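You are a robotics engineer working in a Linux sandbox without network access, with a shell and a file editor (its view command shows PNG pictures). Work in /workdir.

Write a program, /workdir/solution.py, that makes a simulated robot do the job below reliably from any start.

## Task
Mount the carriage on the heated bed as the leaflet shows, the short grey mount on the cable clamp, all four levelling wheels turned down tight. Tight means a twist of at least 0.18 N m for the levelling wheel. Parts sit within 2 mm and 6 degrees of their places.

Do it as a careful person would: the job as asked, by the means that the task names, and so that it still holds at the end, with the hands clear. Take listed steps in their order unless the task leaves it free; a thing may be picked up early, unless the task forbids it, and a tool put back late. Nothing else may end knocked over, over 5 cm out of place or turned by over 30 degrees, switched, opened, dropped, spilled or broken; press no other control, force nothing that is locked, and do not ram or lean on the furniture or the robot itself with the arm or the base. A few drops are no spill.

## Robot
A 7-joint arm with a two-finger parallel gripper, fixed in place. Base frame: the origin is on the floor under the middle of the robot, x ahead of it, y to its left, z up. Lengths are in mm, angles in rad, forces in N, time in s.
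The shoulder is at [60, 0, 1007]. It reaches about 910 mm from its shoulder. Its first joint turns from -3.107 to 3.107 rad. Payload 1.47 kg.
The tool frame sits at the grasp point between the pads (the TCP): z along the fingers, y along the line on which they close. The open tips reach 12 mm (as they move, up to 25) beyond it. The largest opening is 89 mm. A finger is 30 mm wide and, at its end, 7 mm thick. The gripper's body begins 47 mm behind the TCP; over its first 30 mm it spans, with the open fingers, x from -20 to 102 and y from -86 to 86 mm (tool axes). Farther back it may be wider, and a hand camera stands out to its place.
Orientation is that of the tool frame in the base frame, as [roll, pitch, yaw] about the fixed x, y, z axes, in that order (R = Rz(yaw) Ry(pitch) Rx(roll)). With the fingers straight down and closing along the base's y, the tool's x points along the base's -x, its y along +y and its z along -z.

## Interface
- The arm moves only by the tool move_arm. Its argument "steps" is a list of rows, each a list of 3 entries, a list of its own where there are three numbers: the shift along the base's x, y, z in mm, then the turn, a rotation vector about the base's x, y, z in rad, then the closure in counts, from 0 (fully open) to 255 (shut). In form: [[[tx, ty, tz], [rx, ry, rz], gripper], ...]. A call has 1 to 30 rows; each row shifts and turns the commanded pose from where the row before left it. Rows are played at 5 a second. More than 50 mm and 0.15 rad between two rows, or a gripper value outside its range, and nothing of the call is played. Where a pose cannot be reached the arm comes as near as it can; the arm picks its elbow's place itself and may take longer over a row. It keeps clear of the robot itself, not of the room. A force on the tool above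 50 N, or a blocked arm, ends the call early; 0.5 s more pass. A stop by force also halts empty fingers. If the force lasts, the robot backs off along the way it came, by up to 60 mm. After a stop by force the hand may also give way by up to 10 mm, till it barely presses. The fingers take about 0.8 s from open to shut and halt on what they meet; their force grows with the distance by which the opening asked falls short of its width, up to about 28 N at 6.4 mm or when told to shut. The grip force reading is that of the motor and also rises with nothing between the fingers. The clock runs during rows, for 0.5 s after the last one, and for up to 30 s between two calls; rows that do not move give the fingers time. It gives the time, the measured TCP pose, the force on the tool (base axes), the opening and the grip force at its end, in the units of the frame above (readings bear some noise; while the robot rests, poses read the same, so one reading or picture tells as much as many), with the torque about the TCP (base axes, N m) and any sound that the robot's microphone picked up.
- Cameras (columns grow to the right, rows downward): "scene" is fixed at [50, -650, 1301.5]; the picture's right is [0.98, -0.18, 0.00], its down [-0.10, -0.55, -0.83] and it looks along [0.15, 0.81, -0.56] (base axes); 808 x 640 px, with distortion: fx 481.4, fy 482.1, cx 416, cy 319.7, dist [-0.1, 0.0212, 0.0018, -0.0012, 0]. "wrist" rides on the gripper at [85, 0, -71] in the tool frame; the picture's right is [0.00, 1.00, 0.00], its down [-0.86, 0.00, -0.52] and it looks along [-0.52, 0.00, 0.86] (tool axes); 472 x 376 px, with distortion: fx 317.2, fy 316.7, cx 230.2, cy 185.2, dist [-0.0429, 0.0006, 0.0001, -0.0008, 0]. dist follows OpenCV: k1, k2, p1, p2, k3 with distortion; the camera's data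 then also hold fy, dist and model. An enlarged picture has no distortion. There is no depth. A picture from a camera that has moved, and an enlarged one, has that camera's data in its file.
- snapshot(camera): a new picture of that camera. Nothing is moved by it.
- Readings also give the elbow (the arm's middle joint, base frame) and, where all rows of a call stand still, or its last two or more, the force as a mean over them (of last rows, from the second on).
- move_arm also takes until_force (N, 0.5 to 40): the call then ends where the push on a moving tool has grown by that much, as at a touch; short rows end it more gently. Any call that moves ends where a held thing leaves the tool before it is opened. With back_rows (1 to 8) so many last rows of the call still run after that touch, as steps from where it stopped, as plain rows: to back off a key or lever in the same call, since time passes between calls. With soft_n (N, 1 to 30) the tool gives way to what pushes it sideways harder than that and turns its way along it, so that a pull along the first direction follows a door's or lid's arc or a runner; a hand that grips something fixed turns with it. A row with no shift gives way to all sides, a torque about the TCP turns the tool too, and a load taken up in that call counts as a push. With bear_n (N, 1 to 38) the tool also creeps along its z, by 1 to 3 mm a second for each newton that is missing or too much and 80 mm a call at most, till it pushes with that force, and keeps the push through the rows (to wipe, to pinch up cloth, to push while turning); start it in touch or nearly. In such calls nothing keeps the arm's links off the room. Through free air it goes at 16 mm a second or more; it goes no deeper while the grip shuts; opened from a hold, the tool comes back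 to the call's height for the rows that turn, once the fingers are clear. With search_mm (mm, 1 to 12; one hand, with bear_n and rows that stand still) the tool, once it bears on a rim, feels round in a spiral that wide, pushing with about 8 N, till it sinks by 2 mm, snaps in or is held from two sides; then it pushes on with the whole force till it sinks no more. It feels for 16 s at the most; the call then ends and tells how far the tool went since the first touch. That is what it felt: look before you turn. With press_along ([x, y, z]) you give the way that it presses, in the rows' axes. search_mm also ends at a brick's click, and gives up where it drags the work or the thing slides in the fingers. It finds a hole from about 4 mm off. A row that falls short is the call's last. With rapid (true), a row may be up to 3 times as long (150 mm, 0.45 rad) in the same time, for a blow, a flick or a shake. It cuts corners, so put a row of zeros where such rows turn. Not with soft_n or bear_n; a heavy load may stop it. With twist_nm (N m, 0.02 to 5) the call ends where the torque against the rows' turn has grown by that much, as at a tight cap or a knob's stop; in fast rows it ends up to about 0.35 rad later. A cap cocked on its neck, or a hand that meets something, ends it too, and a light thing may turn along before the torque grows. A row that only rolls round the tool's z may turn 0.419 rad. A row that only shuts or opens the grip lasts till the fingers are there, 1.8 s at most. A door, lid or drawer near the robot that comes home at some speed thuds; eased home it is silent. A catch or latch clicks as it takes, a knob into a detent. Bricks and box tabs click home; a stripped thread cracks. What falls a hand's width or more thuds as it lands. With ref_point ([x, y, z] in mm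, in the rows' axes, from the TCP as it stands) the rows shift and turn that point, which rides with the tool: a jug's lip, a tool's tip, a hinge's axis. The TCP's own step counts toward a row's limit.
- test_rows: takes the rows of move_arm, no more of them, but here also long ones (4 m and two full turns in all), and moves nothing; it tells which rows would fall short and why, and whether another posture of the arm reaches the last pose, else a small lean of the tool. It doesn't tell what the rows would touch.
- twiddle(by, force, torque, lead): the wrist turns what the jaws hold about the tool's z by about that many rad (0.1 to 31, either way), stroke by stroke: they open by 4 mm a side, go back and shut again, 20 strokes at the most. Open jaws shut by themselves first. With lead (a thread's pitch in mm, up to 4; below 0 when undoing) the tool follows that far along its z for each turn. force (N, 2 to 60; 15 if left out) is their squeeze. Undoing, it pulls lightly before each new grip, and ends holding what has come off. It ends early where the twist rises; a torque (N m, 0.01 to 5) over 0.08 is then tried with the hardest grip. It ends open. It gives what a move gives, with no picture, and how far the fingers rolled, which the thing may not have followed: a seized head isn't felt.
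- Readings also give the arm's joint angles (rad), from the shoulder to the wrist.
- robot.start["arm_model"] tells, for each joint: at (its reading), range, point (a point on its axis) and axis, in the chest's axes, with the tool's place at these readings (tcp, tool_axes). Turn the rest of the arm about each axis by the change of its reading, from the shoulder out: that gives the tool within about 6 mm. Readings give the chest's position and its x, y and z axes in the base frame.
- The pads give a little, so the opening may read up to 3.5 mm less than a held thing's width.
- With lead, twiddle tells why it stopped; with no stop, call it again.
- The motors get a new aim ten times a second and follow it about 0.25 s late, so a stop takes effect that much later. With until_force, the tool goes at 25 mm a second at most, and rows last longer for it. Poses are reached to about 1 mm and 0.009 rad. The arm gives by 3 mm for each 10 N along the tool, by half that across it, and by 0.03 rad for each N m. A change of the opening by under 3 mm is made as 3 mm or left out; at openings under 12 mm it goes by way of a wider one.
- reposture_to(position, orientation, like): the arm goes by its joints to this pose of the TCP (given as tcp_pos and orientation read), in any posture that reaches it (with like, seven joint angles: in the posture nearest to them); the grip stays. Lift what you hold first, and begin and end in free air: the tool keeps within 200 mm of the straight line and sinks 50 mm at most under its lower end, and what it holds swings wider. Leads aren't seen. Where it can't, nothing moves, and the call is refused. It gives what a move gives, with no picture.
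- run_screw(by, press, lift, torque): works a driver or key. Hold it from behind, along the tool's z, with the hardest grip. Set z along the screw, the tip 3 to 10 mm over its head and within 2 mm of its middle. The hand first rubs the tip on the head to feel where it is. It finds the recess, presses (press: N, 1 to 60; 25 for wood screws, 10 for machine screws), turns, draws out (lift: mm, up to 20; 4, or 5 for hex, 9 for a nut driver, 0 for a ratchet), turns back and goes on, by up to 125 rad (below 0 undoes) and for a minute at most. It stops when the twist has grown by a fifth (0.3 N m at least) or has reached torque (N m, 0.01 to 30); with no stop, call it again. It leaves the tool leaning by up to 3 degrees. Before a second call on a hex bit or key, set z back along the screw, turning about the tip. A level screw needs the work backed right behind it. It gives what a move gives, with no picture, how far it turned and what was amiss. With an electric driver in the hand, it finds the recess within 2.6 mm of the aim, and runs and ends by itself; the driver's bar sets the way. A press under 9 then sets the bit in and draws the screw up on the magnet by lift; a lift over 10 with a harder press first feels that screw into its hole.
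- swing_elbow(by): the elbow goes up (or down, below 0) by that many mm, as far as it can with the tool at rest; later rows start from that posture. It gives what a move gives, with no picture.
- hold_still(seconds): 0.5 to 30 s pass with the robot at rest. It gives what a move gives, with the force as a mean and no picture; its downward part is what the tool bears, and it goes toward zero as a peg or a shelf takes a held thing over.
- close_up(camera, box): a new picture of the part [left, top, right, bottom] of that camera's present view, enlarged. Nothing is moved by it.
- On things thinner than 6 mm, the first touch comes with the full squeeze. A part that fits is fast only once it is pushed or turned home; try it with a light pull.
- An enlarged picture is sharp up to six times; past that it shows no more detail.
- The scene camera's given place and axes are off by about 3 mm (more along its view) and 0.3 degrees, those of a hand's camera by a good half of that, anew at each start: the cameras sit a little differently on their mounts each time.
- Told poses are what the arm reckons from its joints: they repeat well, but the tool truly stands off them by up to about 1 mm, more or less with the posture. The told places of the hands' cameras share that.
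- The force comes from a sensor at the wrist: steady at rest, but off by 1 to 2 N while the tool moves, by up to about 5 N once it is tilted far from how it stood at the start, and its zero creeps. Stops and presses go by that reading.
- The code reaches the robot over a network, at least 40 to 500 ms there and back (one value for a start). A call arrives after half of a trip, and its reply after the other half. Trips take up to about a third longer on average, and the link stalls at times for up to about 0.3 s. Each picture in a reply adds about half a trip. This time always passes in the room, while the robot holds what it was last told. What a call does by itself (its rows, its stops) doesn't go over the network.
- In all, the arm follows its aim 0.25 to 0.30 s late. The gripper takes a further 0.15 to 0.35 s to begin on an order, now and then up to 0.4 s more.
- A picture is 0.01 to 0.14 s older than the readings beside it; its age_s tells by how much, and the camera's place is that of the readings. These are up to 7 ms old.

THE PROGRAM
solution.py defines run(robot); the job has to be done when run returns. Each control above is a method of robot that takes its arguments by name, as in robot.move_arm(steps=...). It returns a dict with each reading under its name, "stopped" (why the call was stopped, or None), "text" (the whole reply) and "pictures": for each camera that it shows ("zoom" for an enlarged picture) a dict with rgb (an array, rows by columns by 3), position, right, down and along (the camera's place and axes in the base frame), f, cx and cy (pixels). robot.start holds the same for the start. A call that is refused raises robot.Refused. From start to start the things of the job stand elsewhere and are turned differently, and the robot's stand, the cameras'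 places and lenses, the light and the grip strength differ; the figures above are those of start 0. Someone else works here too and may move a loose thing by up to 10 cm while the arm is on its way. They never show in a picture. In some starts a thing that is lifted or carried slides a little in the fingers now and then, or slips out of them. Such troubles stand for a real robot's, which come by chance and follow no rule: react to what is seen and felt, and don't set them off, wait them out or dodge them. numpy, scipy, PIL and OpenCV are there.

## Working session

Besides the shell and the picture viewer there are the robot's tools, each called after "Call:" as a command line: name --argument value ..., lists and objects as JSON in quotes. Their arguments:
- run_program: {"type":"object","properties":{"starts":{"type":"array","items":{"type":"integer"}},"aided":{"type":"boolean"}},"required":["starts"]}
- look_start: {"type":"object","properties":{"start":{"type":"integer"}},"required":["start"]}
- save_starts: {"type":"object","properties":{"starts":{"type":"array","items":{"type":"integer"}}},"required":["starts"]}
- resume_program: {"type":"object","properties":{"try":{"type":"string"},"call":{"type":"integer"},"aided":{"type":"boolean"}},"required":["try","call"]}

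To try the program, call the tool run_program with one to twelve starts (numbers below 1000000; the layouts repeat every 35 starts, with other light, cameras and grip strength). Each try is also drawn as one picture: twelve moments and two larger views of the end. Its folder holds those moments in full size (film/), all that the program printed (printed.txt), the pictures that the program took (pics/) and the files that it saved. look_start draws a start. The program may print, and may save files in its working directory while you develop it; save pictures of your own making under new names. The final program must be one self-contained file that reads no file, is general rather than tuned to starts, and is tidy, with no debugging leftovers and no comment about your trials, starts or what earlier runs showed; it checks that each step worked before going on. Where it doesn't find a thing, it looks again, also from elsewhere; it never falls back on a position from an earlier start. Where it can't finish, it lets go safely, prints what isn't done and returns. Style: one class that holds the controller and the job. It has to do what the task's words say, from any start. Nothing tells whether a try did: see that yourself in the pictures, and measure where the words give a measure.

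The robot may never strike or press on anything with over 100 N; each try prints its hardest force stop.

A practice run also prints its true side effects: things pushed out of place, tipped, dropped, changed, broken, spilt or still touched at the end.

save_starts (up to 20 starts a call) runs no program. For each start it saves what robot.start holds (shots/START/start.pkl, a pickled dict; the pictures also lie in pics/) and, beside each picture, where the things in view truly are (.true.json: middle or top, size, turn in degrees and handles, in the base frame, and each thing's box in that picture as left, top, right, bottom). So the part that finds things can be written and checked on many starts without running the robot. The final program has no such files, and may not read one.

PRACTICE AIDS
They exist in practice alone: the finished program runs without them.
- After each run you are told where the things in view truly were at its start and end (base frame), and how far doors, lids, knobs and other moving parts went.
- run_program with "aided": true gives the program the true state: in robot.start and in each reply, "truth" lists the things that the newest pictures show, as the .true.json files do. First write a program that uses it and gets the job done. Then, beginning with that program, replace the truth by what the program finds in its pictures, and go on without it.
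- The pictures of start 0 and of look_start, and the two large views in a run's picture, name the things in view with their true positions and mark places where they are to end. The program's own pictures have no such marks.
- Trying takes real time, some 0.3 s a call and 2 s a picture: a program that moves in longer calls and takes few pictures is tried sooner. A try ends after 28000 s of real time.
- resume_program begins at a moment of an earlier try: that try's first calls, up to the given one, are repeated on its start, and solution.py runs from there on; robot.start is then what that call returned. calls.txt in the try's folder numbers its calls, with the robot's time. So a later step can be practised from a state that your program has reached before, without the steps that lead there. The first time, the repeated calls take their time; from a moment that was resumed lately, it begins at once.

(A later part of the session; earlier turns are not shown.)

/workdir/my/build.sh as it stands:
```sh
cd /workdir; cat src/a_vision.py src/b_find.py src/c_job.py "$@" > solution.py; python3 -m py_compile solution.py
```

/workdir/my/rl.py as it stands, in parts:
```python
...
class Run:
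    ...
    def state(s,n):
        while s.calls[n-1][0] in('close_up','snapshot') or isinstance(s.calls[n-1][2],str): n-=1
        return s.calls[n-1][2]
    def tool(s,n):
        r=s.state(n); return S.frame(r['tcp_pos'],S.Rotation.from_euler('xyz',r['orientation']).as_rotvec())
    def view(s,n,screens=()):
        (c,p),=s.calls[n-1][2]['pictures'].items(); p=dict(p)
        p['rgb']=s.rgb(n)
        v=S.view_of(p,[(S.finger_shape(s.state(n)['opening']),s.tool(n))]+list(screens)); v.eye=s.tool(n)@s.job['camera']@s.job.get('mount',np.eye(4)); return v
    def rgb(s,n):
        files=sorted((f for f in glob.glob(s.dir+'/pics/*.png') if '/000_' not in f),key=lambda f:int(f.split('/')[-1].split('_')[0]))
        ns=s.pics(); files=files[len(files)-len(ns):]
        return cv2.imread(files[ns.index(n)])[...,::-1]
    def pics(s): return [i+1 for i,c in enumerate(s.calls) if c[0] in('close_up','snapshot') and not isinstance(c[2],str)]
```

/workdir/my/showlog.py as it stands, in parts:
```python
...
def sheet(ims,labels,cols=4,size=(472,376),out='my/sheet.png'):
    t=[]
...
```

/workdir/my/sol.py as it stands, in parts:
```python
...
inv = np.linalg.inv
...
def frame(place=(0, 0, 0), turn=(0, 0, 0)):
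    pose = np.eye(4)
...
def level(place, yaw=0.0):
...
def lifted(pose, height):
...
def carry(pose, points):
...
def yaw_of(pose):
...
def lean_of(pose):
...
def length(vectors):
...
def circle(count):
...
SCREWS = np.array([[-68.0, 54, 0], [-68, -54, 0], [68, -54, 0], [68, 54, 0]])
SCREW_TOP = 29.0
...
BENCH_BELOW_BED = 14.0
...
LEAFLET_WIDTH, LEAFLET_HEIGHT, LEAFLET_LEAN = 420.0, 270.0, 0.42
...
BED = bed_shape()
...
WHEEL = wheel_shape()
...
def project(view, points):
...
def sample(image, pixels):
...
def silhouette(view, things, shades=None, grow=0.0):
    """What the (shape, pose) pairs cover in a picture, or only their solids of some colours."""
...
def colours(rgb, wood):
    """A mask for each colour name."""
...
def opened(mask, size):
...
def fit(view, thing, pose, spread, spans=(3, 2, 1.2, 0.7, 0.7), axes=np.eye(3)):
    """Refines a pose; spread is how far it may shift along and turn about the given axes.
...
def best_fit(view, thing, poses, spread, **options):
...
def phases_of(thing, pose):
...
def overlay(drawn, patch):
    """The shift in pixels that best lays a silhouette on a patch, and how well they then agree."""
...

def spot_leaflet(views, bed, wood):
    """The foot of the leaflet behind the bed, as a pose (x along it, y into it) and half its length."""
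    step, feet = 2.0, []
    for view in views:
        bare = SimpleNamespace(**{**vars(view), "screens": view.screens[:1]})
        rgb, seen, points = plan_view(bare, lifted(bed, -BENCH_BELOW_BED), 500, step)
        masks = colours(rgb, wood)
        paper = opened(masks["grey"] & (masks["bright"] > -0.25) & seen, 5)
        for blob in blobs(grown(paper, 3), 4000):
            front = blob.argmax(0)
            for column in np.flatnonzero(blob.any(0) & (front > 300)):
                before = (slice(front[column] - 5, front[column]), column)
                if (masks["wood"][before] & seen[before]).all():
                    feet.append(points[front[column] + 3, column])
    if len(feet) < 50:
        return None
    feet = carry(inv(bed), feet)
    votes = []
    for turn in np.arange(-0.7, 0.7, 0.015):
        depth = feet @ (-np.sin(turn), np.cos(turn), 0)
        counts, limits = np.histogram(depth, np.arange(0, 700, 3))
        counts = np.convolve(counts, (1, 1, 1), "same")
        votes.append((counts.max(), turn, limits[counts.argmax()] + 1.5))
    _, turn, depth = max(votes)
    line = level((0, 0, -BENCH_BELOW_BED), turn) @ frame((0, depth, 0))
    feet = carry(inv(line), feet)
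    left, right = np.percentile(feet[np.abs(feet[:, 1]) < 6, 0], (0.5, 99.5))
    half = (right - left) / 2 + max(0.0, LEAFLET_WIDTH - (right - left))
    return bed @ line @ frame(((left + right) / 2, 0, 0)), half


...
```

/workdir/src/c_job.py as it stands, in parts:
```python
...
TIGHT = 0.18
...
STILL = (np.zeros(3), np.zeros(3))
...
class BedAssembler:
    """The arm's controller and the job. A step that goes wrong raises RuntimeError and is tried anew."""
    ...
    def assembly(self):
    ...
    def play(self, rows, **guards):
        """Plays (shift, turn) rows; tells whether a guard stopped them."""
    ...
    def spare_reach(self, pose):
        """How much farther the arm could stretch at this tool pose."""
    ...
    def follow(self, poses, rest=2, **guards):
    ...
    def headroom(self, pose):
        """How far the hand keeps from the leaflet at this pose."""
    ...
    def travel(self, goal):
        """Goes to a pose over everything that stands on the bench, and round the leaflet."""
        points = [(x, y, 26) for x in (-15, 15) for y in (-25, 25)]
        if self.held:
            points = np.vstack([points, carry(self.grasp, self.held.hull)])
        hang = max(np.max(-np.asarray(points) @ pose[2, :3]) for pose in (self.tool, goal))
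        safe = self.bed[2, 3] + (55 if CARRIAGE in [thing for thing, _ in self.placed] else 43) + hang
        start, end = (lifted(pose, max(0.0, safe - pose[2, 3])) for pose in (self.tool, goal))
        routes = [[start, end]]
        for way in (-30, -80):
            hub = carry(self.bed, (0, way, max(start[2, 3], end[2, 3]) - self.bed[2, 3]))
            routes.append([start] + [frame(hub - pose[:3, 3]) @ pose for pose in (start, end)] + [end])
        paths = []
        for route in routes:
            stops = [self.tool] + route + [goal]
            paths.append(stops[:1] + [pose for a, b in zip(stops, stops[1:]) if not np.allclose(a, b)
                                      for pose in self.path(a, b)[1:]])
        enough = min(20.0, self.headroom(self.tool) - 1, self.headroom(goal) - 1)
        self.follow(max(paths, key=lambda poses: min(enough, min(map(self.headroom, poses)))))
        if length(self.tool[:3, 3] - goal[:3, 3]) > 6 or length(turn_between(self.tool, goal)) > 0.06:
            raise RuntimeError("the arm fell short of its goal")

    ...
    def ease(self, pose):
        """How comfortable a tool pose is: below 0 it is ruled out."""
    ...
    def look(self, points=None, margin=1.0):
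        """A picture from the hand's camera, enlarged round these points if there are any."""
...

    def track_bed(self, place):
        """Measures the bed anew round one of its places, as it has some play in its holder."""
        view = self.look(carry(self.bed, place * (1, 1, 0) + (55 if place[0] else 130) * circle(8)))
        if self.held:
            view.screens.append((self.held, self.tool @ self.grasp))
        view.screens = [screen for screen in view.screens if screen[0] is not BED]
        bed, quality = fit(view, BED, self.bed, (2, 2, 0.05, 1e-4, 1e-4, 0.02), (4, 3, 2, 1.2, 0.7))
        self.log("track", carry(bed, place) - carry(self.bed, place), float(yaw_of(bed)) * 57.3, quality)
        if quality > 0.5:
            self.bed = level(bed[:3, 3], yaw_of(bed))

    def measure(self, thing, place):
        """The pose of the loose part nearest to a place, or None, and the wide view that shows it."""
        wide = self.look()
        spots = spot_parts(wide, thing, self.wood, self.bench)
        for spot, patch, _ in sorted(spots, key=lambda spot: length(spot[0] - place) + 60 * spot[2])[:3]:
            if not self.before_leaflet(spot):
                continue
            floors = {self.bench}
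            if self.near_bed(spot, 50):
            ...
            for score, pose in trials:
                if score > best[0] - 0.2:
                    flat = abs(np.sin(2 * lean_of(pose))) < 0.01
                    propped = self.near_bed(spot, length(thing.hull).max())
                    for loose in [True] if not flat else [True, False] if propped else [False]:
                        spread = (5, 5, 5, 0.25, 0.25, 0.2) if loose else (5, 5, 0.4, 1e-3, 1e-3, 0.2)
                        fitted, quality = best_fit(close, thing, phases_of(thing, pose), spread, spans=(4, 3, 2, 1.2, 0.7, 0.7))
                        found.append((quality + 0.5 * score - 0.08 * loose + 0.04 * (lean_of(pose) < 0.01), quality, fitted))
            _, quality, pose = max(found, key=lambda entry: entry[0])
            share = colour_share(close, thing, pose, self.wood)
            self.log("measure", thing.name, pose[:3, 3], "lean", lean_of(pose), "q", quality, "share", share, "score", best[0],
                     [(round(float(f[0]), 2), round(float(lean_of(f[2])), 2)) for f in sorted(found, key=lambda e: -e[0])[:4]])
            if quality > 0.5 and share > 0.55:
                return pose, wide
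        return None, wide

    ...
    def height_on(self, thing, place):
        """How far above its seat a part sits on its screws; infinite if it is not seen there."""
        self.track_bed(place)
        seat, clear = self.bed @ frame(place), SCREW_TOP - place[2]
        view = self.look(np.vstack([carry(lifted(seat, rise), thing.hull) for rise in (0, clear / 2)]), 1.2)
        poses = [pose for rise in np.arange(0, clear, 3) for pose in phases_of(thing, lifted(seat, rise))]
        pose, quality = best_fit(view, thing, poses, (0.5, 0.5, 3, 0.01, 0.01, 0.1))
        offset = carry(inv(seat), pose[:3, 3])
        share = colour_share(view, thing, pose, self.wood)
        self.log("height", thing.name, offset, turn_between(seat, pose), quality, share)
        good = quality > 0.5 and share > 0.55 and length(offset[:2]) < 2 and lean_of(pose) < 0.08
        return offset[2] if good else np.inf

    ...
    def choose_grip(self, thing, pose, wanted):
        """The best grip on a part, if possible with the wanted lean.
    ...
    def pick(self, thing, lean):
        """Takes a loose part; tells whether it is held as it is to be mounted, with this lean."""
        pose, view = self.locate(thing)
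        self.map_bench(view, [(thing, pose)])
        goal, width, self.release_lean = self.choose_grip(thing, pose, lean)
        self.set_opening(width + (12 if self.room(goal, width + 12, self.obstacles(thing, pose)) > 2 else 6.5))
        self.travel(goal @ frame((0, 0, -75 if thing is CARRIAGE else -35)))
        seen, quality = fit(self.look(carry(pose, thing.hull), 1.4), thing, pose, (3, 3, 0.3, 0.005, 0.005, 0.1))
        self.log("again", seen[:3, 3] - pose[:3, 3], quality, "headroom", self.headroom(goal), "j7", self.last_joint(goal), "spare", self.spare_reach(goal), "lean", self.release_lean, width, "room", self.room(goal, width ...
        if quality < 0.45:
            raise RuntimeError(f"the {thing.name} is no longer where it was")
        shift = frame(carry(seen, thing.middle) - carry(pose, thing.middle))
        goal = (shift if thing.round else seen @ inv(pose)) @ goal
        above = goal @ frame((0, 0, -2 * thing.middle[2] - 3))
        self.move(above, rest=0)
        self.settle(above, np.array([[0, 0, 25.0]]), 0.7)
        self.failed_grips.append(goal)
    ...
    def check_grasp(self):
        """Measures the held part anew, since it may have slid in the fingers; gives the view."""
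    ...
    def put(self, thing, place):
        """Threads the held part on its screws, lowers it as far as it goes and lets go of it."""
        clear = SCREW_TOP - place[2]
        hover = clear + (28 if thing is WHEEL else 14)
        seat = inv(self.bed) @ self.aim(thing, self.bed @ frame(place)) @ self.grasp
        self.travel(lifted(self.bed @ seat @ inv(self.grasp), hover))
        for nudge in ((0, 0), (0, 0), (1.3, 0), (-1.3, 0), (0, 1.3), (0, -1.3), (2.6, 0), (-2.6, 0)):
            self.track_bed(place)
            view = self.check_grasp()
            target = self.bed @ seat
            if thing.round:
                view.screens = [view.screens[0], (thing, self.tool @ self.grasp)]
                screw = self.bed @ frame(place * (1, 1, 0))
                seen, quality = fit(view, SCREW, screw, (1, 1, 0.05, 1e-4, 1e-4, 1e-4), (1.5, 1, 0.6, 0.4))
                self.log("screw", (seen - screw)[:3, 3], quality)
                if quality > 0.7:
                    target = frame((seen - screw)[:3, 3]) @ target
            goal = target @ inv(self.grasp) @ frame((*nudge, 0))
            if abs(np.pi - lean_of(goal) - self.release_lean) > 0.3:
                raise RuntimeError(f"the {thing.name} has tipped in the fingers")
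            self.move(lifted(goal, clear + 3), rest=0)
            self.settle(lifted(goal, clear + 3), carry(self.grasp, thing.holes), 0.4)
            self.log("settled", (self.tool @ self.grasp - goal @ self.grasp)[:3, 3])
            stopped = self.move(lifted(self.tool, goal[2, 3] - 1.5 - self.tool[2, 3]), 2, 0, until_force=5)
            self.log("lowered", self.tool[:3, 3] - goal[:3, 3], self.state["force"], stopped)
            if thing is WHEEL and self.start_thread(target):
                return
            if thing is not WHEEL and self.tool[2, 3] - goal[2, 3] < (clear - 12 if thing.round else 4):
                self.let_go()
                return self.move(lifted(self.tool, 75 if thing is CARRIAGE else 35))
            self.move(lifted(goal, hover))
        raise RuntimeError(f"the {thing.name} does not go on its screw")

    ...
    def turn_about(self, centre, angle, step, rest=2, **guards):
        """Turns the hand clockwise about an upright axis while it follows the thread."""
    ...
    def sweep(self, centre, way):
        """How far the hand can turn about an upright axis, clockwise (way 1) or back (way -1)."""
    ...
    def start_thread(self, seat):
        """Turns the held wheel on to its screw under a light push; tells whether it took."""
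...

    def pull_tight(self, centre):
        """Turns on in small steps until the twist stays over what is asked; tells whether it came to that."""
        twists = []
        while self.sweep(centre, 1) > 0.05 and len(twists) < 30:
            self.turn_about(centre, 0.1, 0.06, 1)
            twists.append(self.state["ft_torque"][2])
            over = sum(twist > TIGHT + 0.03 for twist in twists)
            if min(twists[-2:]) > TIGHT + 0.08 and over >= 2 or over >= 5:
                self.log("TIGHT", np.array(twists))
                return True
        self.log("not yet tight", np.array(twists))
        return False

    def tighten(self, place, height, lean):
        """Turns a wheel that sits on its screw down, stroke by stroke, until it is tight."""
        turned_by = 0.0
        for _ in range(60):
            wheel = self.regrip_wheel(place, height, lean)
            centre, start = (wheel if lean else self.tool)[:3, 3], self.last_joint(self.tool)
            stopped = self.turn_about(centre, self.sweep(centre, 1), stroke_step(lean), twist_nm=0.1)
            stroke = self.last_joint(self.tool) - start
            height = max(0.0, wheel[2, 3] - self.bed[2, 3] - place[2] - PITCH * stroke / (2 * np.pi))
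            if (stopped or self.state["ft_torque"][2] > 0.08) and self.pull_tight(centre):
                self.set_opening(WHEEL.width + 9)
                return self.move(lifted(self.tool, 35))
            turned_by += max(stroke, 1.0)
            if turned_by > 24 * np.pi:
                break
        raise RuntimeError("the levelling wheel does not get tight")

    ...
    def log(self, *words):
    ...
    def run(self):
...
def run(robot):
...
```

View /workdir/runs/014_start11/film.png

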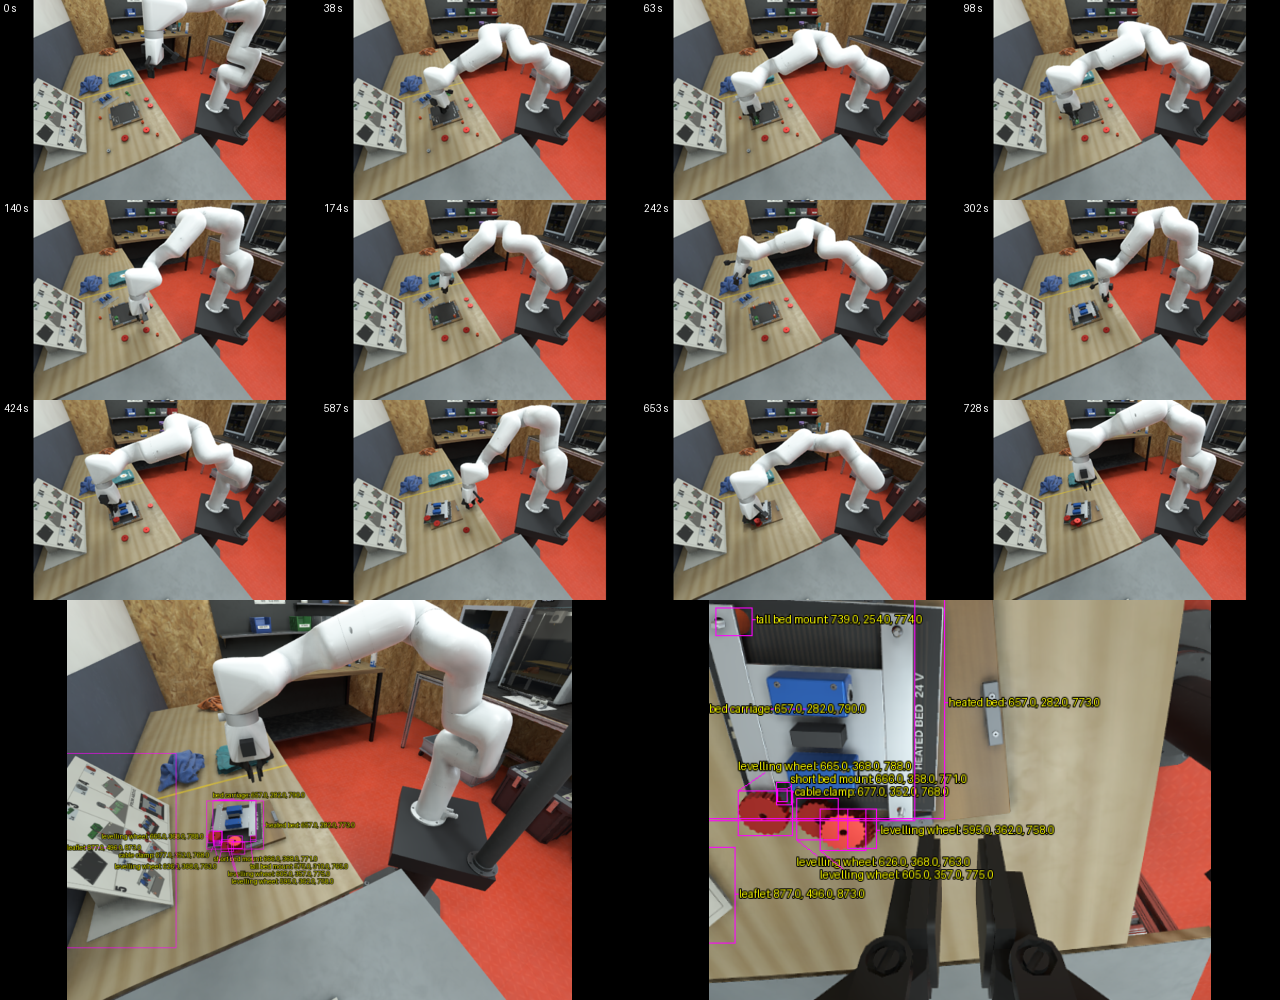

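```bash
cd /workdir
cat my/ov.py my/showlog.py; head -1 runs/014_start8/printed.txt; cat > my/t1.py <<'E'
from rl import *
r=Run('014_start8'); print(r.pics()[:12], r.job['leaflet'][0][:3,3], r.job['leaflet'][1], np.degrees(S.yaw_of(r.job['leaflet'][0])))
ims=[]
for n in r.pics()[2:6]:
    v=r.view(n); im=v.rgb.astype(np.uint8).copy()
    p=S.project(v,np.array([505,698,747.])); cv2.circle(im,tuple(int(x) for x in p),14,(255,0,255),1)
    ims.append(cv2.resize(im,None,fx=1.6,fy=1.6))
cv2.imwrite('/workdir/my/sheet.png',np.vstack([np.hstack(ims[:2]),np.hstack(ims[2:])])[...,::-1])
E
cd my && python3 t1.py; grep -h "lowered\|Trying\|TIGHT\|not yet" ../runs/014_start7/printed.txt ../runs/014_start17/printed.txt
```

```text
import numpy as np, cv2
def overlay(S,view,items,span=0.7,scale=2):
    im=cv2.resize(np.clip(view.rgb,0,255).astype(np.uint8),None,fx=scale,fy=scale,interpolation=cv2.INTER_CUBIC)
    for thing,pose in items:
        p,a,g,w=S['match_edges'](view,thing,pose,span)
        for q,gg,ww in zip(S['project'](view,p),g,w):
            c=(0,255,255) if ww>0.3 and abs(gg)<0.4 else (255,0,255)
            cv2.circle(im,tuple(np.int32(((q+0.5)*scale-0.5)*8)),10,c,-1,cv2.LINE_AA,3)
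    return im
import sys,pickle,cv2,numpy as np
def sheet(ims,labels,cols=4,size=(472,376),out='my/sheet.png'):
    t=[]
    for im,l in zip(ims,labels):
        a=cv2.resize(np.ascontiguousarray(im),size,interpolation=cv2.INTER_AREA); cv2.putText(a,str(l),(4,16),0,0.5,(255,255,0),1); t.append(a)
    while len(t)%cols: t.append(np.zeros_like(t[0]))
    cv2.imwrite(out,np.vstack([np.hstack(t[i:i+cols]) for i in range(0,len(t),cols)])[...,::-1])
if __name__=='__main__':
    L=pickle.load(open(sys.argv[1]+'/log.pkl','rb'))
    a=int(sys.argv[2]) if len(sys.argv)>2 else 0; b=int(sys.argv[3]) if len(sys.argv)>3 else len(L)
    cols=int(sys.argv[4]) if len(sys.argv)>4 else 4
    idx=list(range(len(L)))[a:b]
    sheet([L[i][1]['rgb'] for i in idx],[f'{i} {L[i][0]}' for i in idx],cols)
    print(len(L))
  18.1 #13 survey [(0.91, 'level', 514, 195), (0.9, 'level', 319, 349), (0.9, 'tall ', 430, 219), (0.9, 'level', 324, 499), (0.9, 'level', 345, 655), (0.86, 'tall ', 570, 532), (0.84, 'short', 599, 366), (0.84, 'tall ', 431, 553), (0.83, 'tall ', 572, 531), (0.8, 'tall ', 571, 531), (0.78, 'cable', 538, 121), (0.77, 'level', 325, 232), (0.74, 'carri', 668, 306), (0.71, 'tall ', 333, 505), (0.57, 'level', 342, 659), (0.48, 'short', 703, 388), (0.3, 'tall ', 324, 233), (0.27, 'tall ', 341, 657), (0.15, 'carri', 775, 111), (0.14, 'short', 493, 474), (0.12, 'level', 572, 533), (0.1, 'short', 506, 482), (0.09, 'level', 333, 505), (0.08, 'short', 433, 372), (0.07, 'short', 872, 103), (0.0, 'short', 705, 368), (-0.06, 'short', 509, 489), (-0.11, 'short', 504, 476), (-0.16, 'short', 464, 317), (-0.16, 'short', 722, 144), (-0.18, 'tall ', 323, 498), (-0.19, 'carri', 731, 12), (-0.2, 'short', 514, 486), (-0.21, 'short', 515, 490), (-0.26, 'short', 428, 374), (-0.26, 'tall ', 344, 654), (-0.27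, 'tall ', 513, 195), (-0.28, 'short', 390, 391), (-0.29, 'short', 458, 344), (-0.3, 'tall ', 319, 349), (-0.4, 'short', 442, 357), (-0.65, 'short', 396, 436), (-0.74, 'short', 534, 468), (-0.83, 'short', 914, 172)]
[4, 5, 7, 9, 11, 13, 15, 16, 17, 18, 20, 21] [689.63 520.53 737.76] 256.0878814103269 -36.21193184219984
  68.4 #57 lowered [ 0.2   0.32 -0.11] [-0.3, -0.5, 1.0] True
  92.2 #77 lowered [ 0.37  0.07 -0.3 ] [-0.9, -0.7, 2.6] False
 114.1 #97 lowered [-0.41  0.32  0.04] [-0.6, 0.2, 0.6] True
 137.2 #117 lowered [-0.64 -0.28 -0.16] [-0.6, -0.7, 0.5] True
 163.2 #138 lowered [0.34 0.53 0.03] [-2.6, -1.2, 3.9] False
 232.8 #184 lowered [ 0.02  0.27 -0.25] [-1.3, -1.4, 1.0] False
 259.3 #204 lowered [ 0.14 -0.11  5.4 ] [-0.5, 0.2, 0.4] True
 359.6 #251 TIGHT [0.1  0.18 0.26 0.29 0.37]
 387.6 #271 lowered [0.18 0.39 5.09] [-1.1, -0.5, 0.1] True
 501.4 #326 not yet tight [0.07 0.05 0.11 0.13 0.16 0.27 0.21 0.2  0.1  0.19 0.29 0.21 0.1  0.21]
 523.2 #342 TIGHT [0.18 0.27 0.26 0.18 0.08 0.21 0.25 0.25 0.1  0.25]
 550.3 #365 lowered [-0.4  -0.01  6.88] [-0.8, -0.5, 0.3] True
 655.5 #417 not yet tight [0.07 0.07 0.05 0.1  0.12 0.1  0.22 0.13 0.16 0.22 0.26 0.24]
 678.2 #434 TIGHT [0.11 0.25 0.24 0.25 0.13 0.05 0.17 0.29 0.07 0.1  0.22]
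 706.2 #457 lowered [-0.2   0.3   5.29] [-1.3, -0.4, 0.3] True
 816.6 #510 not yet tight [0.1  0.19 0.18 0.25 0.26 0.18 0.16 0.06 0.27 0.21 0.23 0.11]
 831.9 #521 TIGHT [0.27 0.26 0.17 0.06 0.31 0.3 ]
  66.8 #54 lowered [0.38 0.45 0.01] [0.1, 0.1, 0.3] True
  92.5 #75 lowered [0.52 0.02 0.  ] [-0.7, 0.1, 2.9] False
 128.9 #104 lowered [-0.29 -0.4   0.18] [0.0, 0.3, 0.7] True
 160.0 #130 lowered [-0.12 -0.29 26.92] [-0.2, 0.3, 0.4] True
 163.8 #135 lowered [ 0.09  0.13 26.92] [-0.3, 0.3, 0.3] True
 168.8 #141 lowered [-0.1   0.24 27.73] [-0.7, 0.3, 0.4] True
 175.6 #146 lowered [ 0.06 -0.54 -0.67] [-0.1, 0.0, 0.2] True
 200.5 #166 lowered [ 0.11 -0.17 -0.39] [-0.8, 0.5, 2.6] False
 232.4 #192 lowered [-0.13  0.23 -0.32] [0.5, 0.2, -1.3] False
 258.5 #212 lowered [0.13 0.08 5.14] [-0.1, 0.4, 0.7] True
 363.5 #260 not yet tight [0.08 0.13 0.1  0.2  0.25 0.22 0.27]
 376.6 #269 TIGHT [0.16 0.27 0.38]
 400.9 #291 lowered [ 0.02 -0.21  5.21] [0.6, 0.4, 0.5] True
 514.3 #347 not yet tight [0.03 0.04 0.05 0.1  0.12 0.12 0.17 0.29 0.22 0.26 0.17 0.19 0.21 0.19 0.27]
 527.9 #357 TIGHT [0.32 0.27]
 551.1 #377 lowered [-0.21  0.05  5.38] [0.7, 0.5, 0.9] True
 657.5 #430 not yet tight [0.06 0.08 0.11 0.2  0.27 0.26 0.24 0.16 0.15 0.1  0.22 0.21 0.17]
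 672.0 #440 TIGHT [0.13 0.23 0.38 0.27]
 696.0 #460 lowered [-0.15  0.38  5.15] [0.0, 0.8, 0.9] True
 808.9 #514 TIGHT [0.07 0.09 0.1  0.13 0.24 0.24 0.21 0.13 0.3  0.25 0.2  0.14 0.26]
```

View /workdir/my/sheet.png

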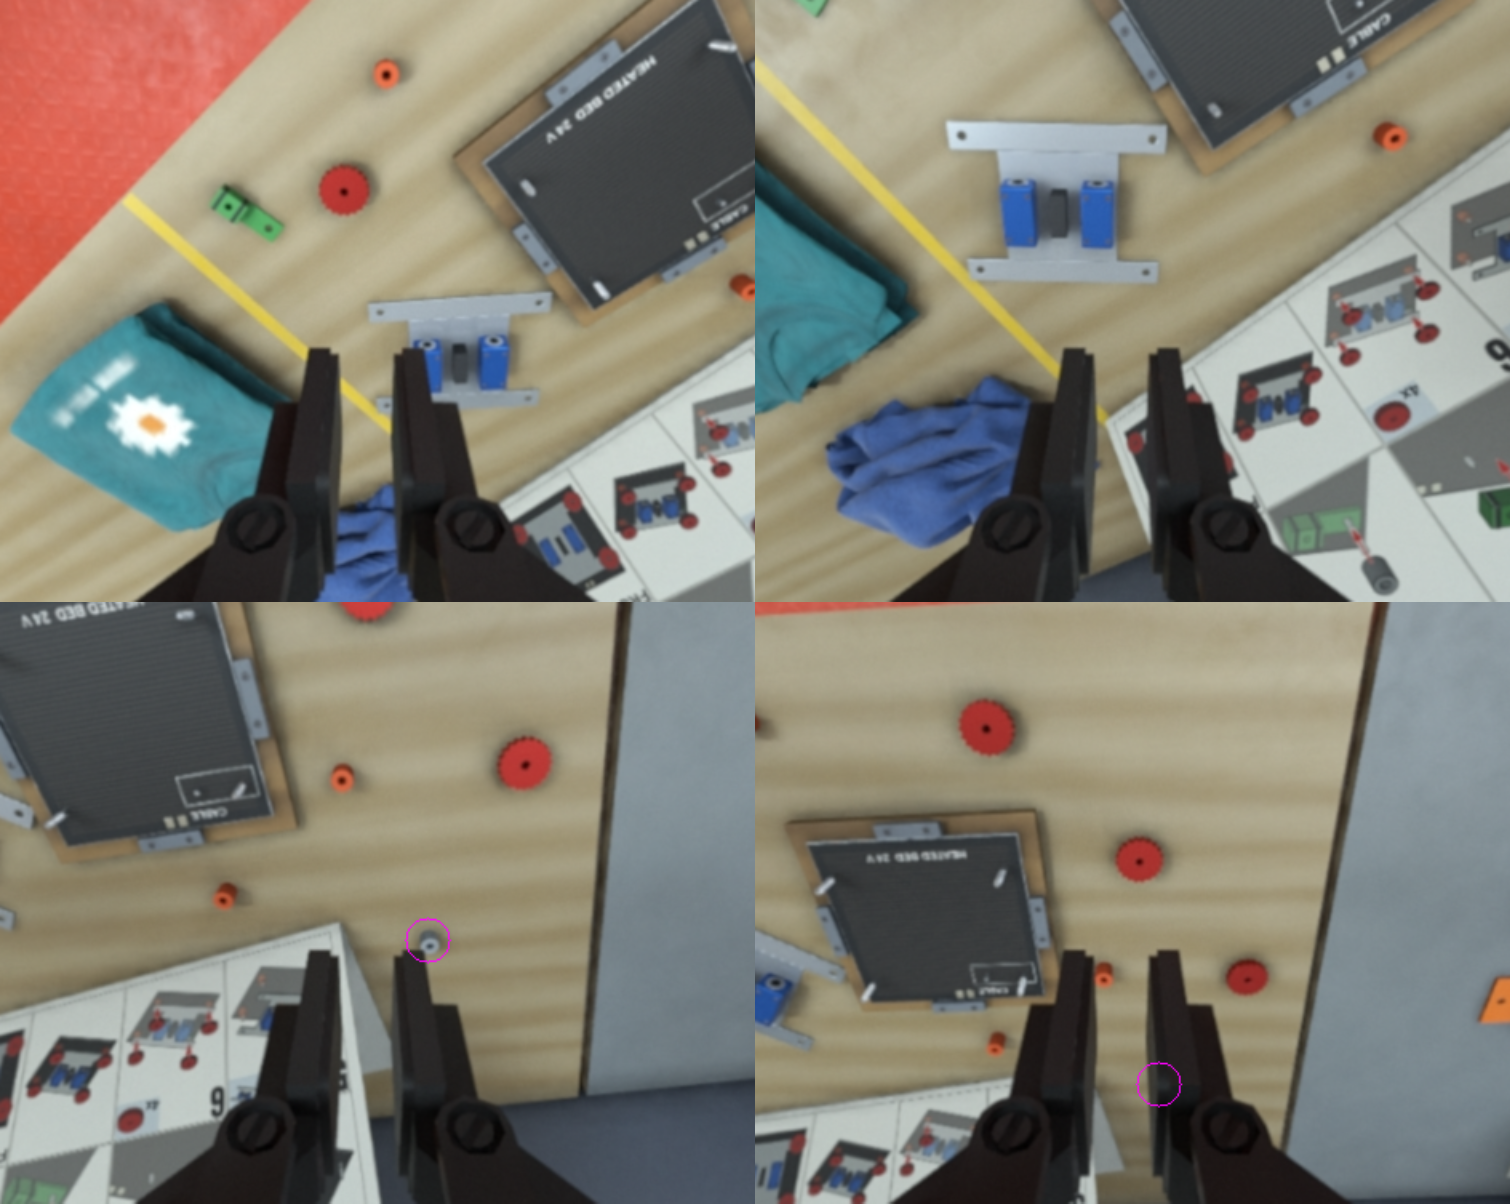

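```bash
cd /workdir/my && python3 -c "
import json,glob
for i in range(23):
    for c in ('scene','wrist'):
        for x in json.load(open(f'/workdir/shots/{i}/pics/000_{c}.true.json'))['things']:
            if x['name']=='leaflet' and c=='scene': print(i,x['centre'],x['size'],x['yaw'],x.get('tilt'))
"; cat > t1.py <<'E'
from rl import *
r=Run('014_start11')
bed=S.level((622.3,268.5,754.22),np.radians(-44.8))
car=bed@S.frame((0,0,18))
ims=[];lab=[]
for n in (250,306,307,82):
    scr=[(S.CARRIAGE,car)] if n>240 else []
    v=r.view(n,scr)
    ims.append(overlay(vars(S),v,[(S.BED,bed)]+scr,2));lab.append(n)
sheet(ims,lab,2,(800,636),'/workdir/my/sheet.png')
E
python3 t1.py
```

```text
15 [693.0, 506.0, 873.0] [420.0, 193.0, 265.0] -45.0 0
16 [730.0, 492.0, 873.0] [420.0, 193.0, 265.0] -43.0 0
```

View /workdir/my/sheet.png

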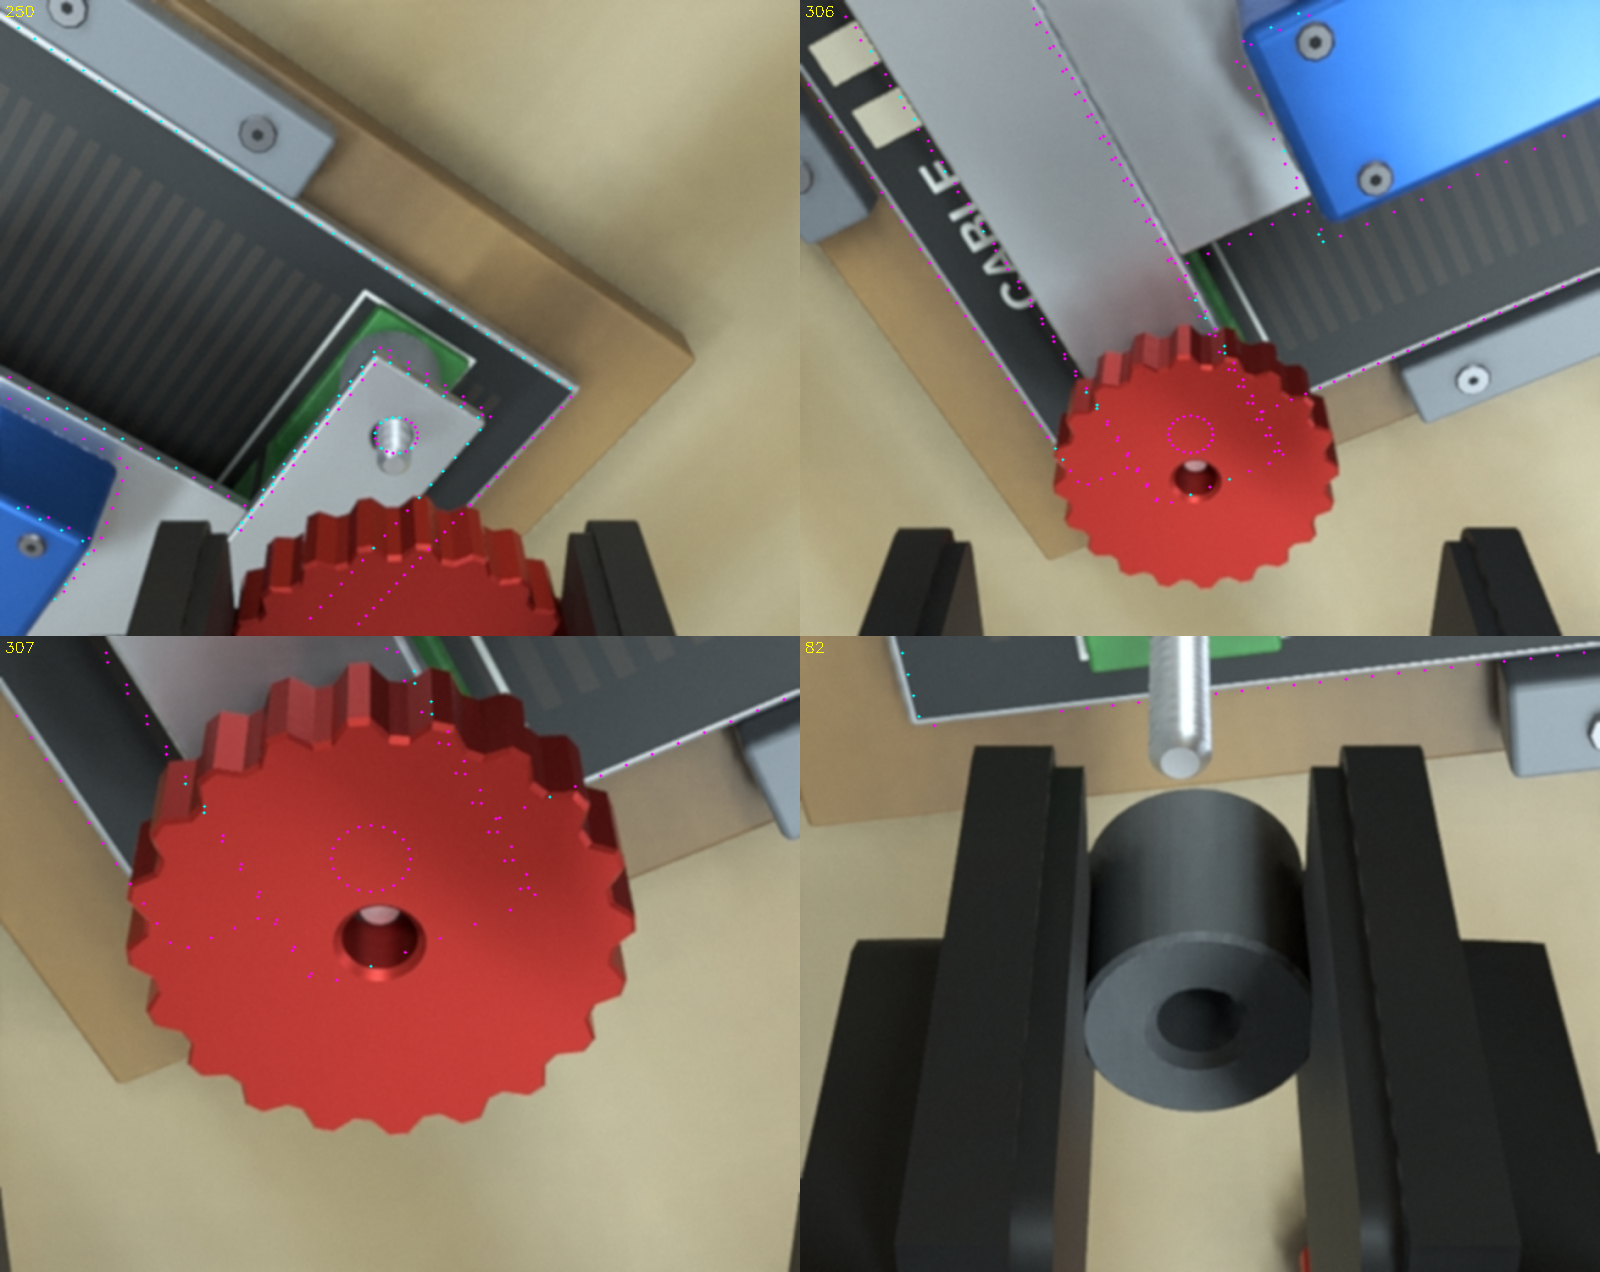

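```bash
cd /workdir/my && cat > t1.py <<'E'
from rl import *
import re
for name,c,yaw in (('014_start11',(622.3,268.5,754.22),-44.8),('014_start7',(481,339,753.92),-46),('014_start17',(480,-100,754),-91)):
    r=Run(name)
    txt=open(r.dir+'/printed.txt').read()
    bed0=S.level(c,np.radians(yaw))
    k=0
    for m in re.finditer(r'#(\d+) track .*\n.*#(\d+) height levelling wheel.*',txt):
        n=int(m[1]); 
        if name=='014_start11' and n>315: break
        v=r.view(n); scr=S.SCREWS[np.argmin(S.length(S.carry(bed0,S.SCREWS)[:,:2]-r.tool(n)[:2,3]))]
        seat=bed0@S.frame(scr+(0,0,21))
        w,qw=S.best_fit(r.view(n+1),S.WHEEL,S.phases_of(S.WHEEL,seat),(2,2,2,0.02,0.02,0.1))
        v.screens+=[(S.WHEEL,w)]
        car,qc=S.fit(v,S.CARRIAGE,bed0@S.frame((0,0,18)),(2,2,0.05,1e-4,1e-4,0.02),(4,3,2,1.2,0.7))
        car2,qc2=S.fit(v,S.CARRIAGE,bed0@S.frame((0,0,18)),(2,2,1,0.01,0.01,0.02),(4,3,2,1.2,0.7,0.7))
        v.screens+=[(S.CARRIAGE,car)]
        b,qb=S.fit(v,S.BED,bed0,(2,2,0.05,1e-4,1e-4,0.02),(4,3,2,1.2,0.7))
        f=lambda p,z:S.carry(p,scr+(0,0,z))-seat[:3,3]
        print(name,n,'wheel',w[:3,3]-seat[:3,3],round(qw,2),'| car',f(car,3),round(np.degrees(S.yaw_of(car)),1),round(qc,2),'| car free',f(car2,3),round(qc2,2),round(S.lean_of(car2),3),'| bed',f(b,21),round(np.degrees(S.yaw_of(b)),1),round(qb,2))
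E
python3 t1.py
```

```text
014_start11 306 wheel [-0.2  -1.53  0.65] 0.82 | car [ 0.38 -1.61 -0.  ] -44.7 0.82 | car free [ 0.33 -1.48 -0.21] 0.83 0.001 | bed [-0.28 -1.19 -0.  ] -44.6 0.98
014_start11 311 wheel [ 0.09 -1.6   0.7 ] 0.84 | car [ 0.69 -1.73 -0.  ] -44.6 0.8 | car free [ 0.66 -1.65 -0.06] 0.82 0.002 | bed [-0.01 -1.35 -0.  ] -44.6 0.97
014_start7 254 wheel [-1.87 -0.73  0.85] 0.86 | car [-1.64  0.3   0.  ] -45.7 0.79 | car free [-1.67  0.15  0.41] 0.8 0.003 | bed [-1.82 -0.26 -0.  ] -45.7 0.99
014_start7 345 wheel [-0.14 -0.21  1.  ] 0.87 | car [-0.18  0.48  0.  ] -46.2 0.81 | car free [-0.2   0.47  0.  ] 0.78 0.0 | bed [ 0.28 -0.71  0.  ] -46.1 0.99
014_start7 437 wheel [-1.73 -0.02  0.9 ] 0.92 | car [-2.25  0.47  0.  ] -47.2 0.82 | car free [-2.19  0.64  0.39] 0.81 0.002 | bed [-1.67 -0.33  0.  ] -47.0 0.97
014_start7 524 wheel [-0.65 -1.28  1.54] 0.84 | car [-0.18 -0.85 -0.  ] -46.5 0.67 | car free [-0.19 -0.84 -0.05] 0.68 0.001 | bed [ 0.01 -1.87  0.  ] -47.2 0.96
014_start17 272 wheel [-0.04  1.08  1.01] 0.83 | car [ 0.05  1.1  -0.  ] -91.0 0.66 | car free [ 0.24  0.9  -0.29] 0.71 0.001 | bed [ 0.11  0.34 -0.  ] -91.4 0.99
014_start17 360 wheel [1.18 1.85 1.25] 0.84 | car [ 1.05  1.44 -0.  ] -91.2 0.75 | car free [ 1.09  1.36 -0.16] 0.74 0.001 | bed [ 1.47  1.13 -0.  ] -92.1 0.99
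014_start17 443 wheel [-0.58  0.43  1.06] 0.9 | car [-0.59  0.6   0.  ] -91.5 0.77 | car free [-0.64  0.88  0.83] 0.78 0.004 | bed [-0.5   0.02  0.  ] -91.2 0.98
014_start17 517 wheel [-1.93 -1.06  1.13] 0.83 | car [-1.28 -0.21  0.  ] -91.5 0.61 | car free [-1.53 -0.65  0.5 ] 0.66 0.004 | bed [-1.54 -0.47  0.  ] -92.2 0.98
```

```bash
cd /workdir/my && cat > replay.py <<'E'
from rl import *
import copy
class Stop(BaseException): pass
class Fake:
    class Refused(Exception): pass
    def __init__(s,r,last): s.r=r; s.start=r.start; s.n=0; s.last=last
    def __getattr__(s,name):
        def call(**kw):
            if s.n>=s.last: raise Stop
            nm,k,q=s.r.calls[s.n]; s.n+=1
            assert nm==name,(s.n,nm,name)
            if isinstance(q,str): raise s.Refused(q)
            q=copy.deepcopy(q)
            if name in('close_up','snapshot'):
                for p in q['pictures'].values(): p['rgb']=s.r.rgb(s.n)
            return q
        return call
def replay(name,last,quiet=True):
    r=Run(name); f=Fake(r,last); job=S.BedAssembler(f)
    if not quiet: job.log=lambda *w:print(f.n,*w)
    try: job.run()
    except Stop: pass
    return r,job
E
cat > t1.py <<'E'
from replay import *
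r,j=replay('014_start11',305)
print(j.bed[:3,3],np.degrees(S.yaw_of(j.bed)))
place=S.SCREWS[0]+(0,0,21)
v=r.view(306); v.screens+=j.assembly[1:]
b,q=S.fit(v,S.BED,j.bed,(2,2,0.05,1e-4,1e-4,0.02),(4,3,2,1.2,0.7)); print(b[:3,3],q,S.carry(b,place))
v2=r.view(307); v2.screens+=j.assembly
seat=b@S.frame(place)
for rise in (0,3):
  for ph in S.phases_of(S.WHEEL,S.lifted(seat,rise)):
    w,q=S.fit(v2,S.WHEEL,ph,(0.5,0.5,3,0.01,0.01,0.1)); print(w[:3,3]-seat[:3,3],q)
ims=[overlay(vars(S),v,[(S.BED,b)],0.7),overlay(vars(S),v2,[(S.WHEEL,w)],0.7)]
sheet(ims,[1,2],2,(800,636),'/workdir/my/sheet.png')
E
time python3 t1.py
```

```text
Trying again: the short mount is no longer where it was
[619.96 268.08 754.22] -44.75614035126065
[619.58 269.92 754.22] 0.7149623539541686 [609.27 356.13 775.22]
[ 0.09 -0.15 -2.51] 0.32948926493026676
[ 0.29 -0.12 -2.52] 0.3398173013911187
[ 0.22 -0.03 -2.47] 0.3092687666587766
[-0.01  0.01  0.29] 0.1949010412708792
[0.38 0.16 2.95] 0.22699038763200596
[-0.08 -0.13  2.28] 0.19862167879234402
[0.45 0.19 2.56] 0.23693346807115745
[0.38 0.18 2.66] 0.23205672833490656
real	0m18.805s
user	0m18.693s
sys	0m0.383s
```

```bash
cd /workdir && python3 - <<'E'
p='/workdir/src/b_find.py'; s=open(p).read()
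i=s.index('''    line = level((0, 0, -BENCH_BELOW_BED), turn)''')
s=s[:i]+'''    line = bed @ level((0, 0, -BENCH_BELOW_BED), turn) @ frame((0, depth, 0))
    along = np.arange(-700, 700, step)
    strip, sheet = carry(line, np.outer(along, (1, 0, 0)) + (0, 9, 15)), np.zeros(len(along))
    for view in views:
        masks = colours(view.rgb, wood)
        signs = (1.0 * paper_in(masks) - masks["wood"]) * ~silhouette(view, view.screens[:1], grow=2)
        sheet += sample(signs, project(view, strip)[None])[0]
    agreement = np.convolve(np.clip(sheet, -1, 1), np.ones(int(LEAFLET_WIDTH / step)), "same")
    middles = along[agreement > agreement.max() - 3]
    return line @ frame((middles.mean(), 0, 0)), (LEAFLET_WIDTH + np.ptp(middles)) / 2
'''
s=s.replace('''        paper = opened(masks["grey"] & (masks["bright"] > -0.25) & seen, 5)
''','''        paper = opened(paper_in(masks) & seen, 5)
''')
s=s.replace('''def spot_leaflet(''','''def paper_in(masks):
    return masks["grey"] & (masks["bright"] > -0.25)


def spot_leaflet(''')
open(p,'w').write(s)
E
sh my/build.sh && cp solution.py my/sol.py; cd my; cat > t1.py <<'E'
from rl import *
for name,c,yaw in (('014_start7',(661,643),-47),('014_start8',(763,577),-36),('014_start11',(877,496),-42),('014_start17',(810,-67),-89),('012_start2',None,0)):
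    r=Run(name); views=[r.view(n) for n in r.pics()[2:6]]
    foot,half=S.spot_leaflet(views,r.job['bed'],r.job['wood'])
    if c: 
        t=S.level((*c,740),np.radians(yaw))@S.frame((0,-96.5,0)); print(name,S.carry(S.inv(t),foot[:3,3]),round(np.degrees(S.yaw_of(foot))-yaw,1),half,'old',S.carry(S.inv(t),r.job['leaflet'][0][:3,3]),r.job['leaflet'][1])
    else: print(half)
E
python3 t1.py
```

```text
014_start7 [ 1.83  5.27 -0.2 ] 0.0 214.0 old [ 0.19  4.94 -4.54] 214.5869912516567
014_start8 [16.2   4.25  0.32] -0.1 226.0 old [-26.16   7.69  -2.24] 256.0878814103269
014_start11 [3.34 4.13 0.22] 0.3 215.0 old [49.86 11.58  0.46] 285.2546014390873
014_start17 [1.59 4.04 0.3 ] 0.5 213.0 old [84.99  5.85 -0.98] 293.25814630181503
216.0
```

```bash
cd /workdir && python3 - <<'E'
p='/workdir/src/c_job.py'; s=open(p).read()
def rep(a,b,n=1):
    global s
    assert s.count(a)==n,(s.count(a),a)
    s=s.replace(a,b)
def between(a,b,new):
    global s
    i=s.index(a); j=s.index(b,i); s=s[:i]+new+s[j:]
rep('''        enough = min(20.0, self.headroom(self.tool) - 1, self.headroom(goal) - 1)
        self.follow(max(paths, key=lambda poses: min(enough, min(map(self.headroom, poses)))))
''','''
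        def margin(pose):
            return min(self.headroom(pose), 10 * self.spare_reach(pose))

        enough = min(20.0, margin(self.tool) - 1, margin(goal) - 1)
        self.follow(max(paths, key=lambda poses: min(enough, *map(margin, poses))))
''')
between('''    def track_bed(self''','''    def measure(self''','''    def track_bed(self, place, cover):
        """Measures the bed anew round one of its places, as it has some play in its holder.

        The cover is the (shape, pose) pair of the part in hand or on that place.
        """
        view = self.look(carry(self.bed, place * (1, 1, 0) + (70 if place[0] else 130) * circle(8)))
        view.screens = [screen for screen in view.screens if screen[0] is not BED] + [cover]
        spread = (2, 2, 0.05, 1e-4, 1e-4, 0.02)
        bed, quality = fit(view, BED, self.bed, spread)
        if quality < 0.9:
            poses = [self.bed @ frame((x, y, 0)) for x in (-3, 0, 3) for y in (-3, 0, 3)]
            bed, quality = best_fit(view, BED, poses, spread)
        self.log("track", carry(bed, place) - carry(self.bed, place), float(yaw_of(bed)) * 57.3, quality)
        if quality > 0.65:
            self.bed = level(bed[:3, 3], yaw_of(bed))

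    def is_threaded(self, thing, pose):
        x, y, z = (carry(inv(self.bed), pose[:3, 3]) - SCREWS).T
        return thing is WHEEL and np.any((np.hypot(x, y) < 5) & (z < SCREW_TOP - 1))

''')
rep('''            _, quality, pose = max(found, key=lambda entry: entry[0])''','''            merit, quality, pose = max(found, key=lambda entry: entry[0])''')
rep('''            if quality > 0.5 and share > 0.55:
                return pose, wide''','''            if merit > 0.92 and quality > 0.55 and share > 0.55 and not self.is_threaded(thing, pose):
                return pose, wide''')
between('''        self.track_bed(place)
        seat, clear''','''        offset = carry(inv(seat), pose[:3, 3])''','''        self.track_bed(place, (thing, self.bed @ frame(place)))
        seat, clear = self.bed @ frame(place), SCREW_TOP - place[2]
        view = self.look(np.vstack([carry(lifted(seat, rise), thing.hull) for rise in (0, clear / 2)]), 1.2)
        poses = [pose for rise in np.arange(0, clear, 3) for pose in phases_of(thing, lifted(seat, rise))]
        pose, quality = best_fit(view, thing, poses, (1.5, 1.5, 3, 0.01, 0.01, 0.1))
''')
rep('''length(offset[:2]) < 2 and''','''length(offset[:2]) < 3 and''')
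rep('''            self.track_bed(place)
            view = self.check_grasp()
''','''            view = self.check_grasp()
            self.track_bed(place, (thing, self.tool @ self.grasp))
''')
rep('''        goal, width, self.release_lean = self.choose_grip(thing, pose, lean)
''','''        goal, width, self.release_lean = self.choose_grip(thing, pose, lean)
        if self.ease(goal) < -4:
            self.sighted.append(self.sighted.pop(0))
            raise RuntimeError(f"the {thing.name} lies where the hand cannot take it")
''')
rep('''            if thing is WHEEL and self.start_thread(target):''','''            if thing is not WHEEL and self.tool[2, 3] - goal[2, 3] > clear - 5:
                self.play([STILL] * 5, bear_n=5.0, search_mm=2.5, press_along=[0, 0, -1])
                self.log("searched", self.tool[:3, 3] - goal[:3, 3], self.state["force"], self.state["stopped"])
            if thing is WHEEL and self.start_thread(target):''')
between('''    def pull_tight(self''','''    def tighten(self''','''    def pull_tight(self, centre, twists):
        """Turns on in small steps, noting the twists, until it has been well over what is asked."""
        while self.sweep(centre, 1) > 0.05:
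            self.turn_about(centre, 0.1, 0.06, 1)
            twists.append(self.state["ft_torque"][2])
            if sum(twist > TIGHT + 0.07 for twist in twists) >= 2 or sum(twist > TIGHT + 0.03 for twist in twists) >= 5:
                self.log("TIGHT", np.array(twists))
                return True
            if len(twists) > 6 and max(twists[-6:]) < 0.06:
                break
        self.log("not yet tight", np.array(twists))
        return False

''')
rep('''        turned_by = 0.0
''','''        turned_by, twists = 0.0, []
''')
rep('''self.pull_tight(centre):''','''self.pull_tight(centre, twists):''')
open(p,'w').write(s)
E
sh my/build.sh && cp solution.py my/sol.py; sh my/build.sh src/dev.py
```

```text
(no output)
```

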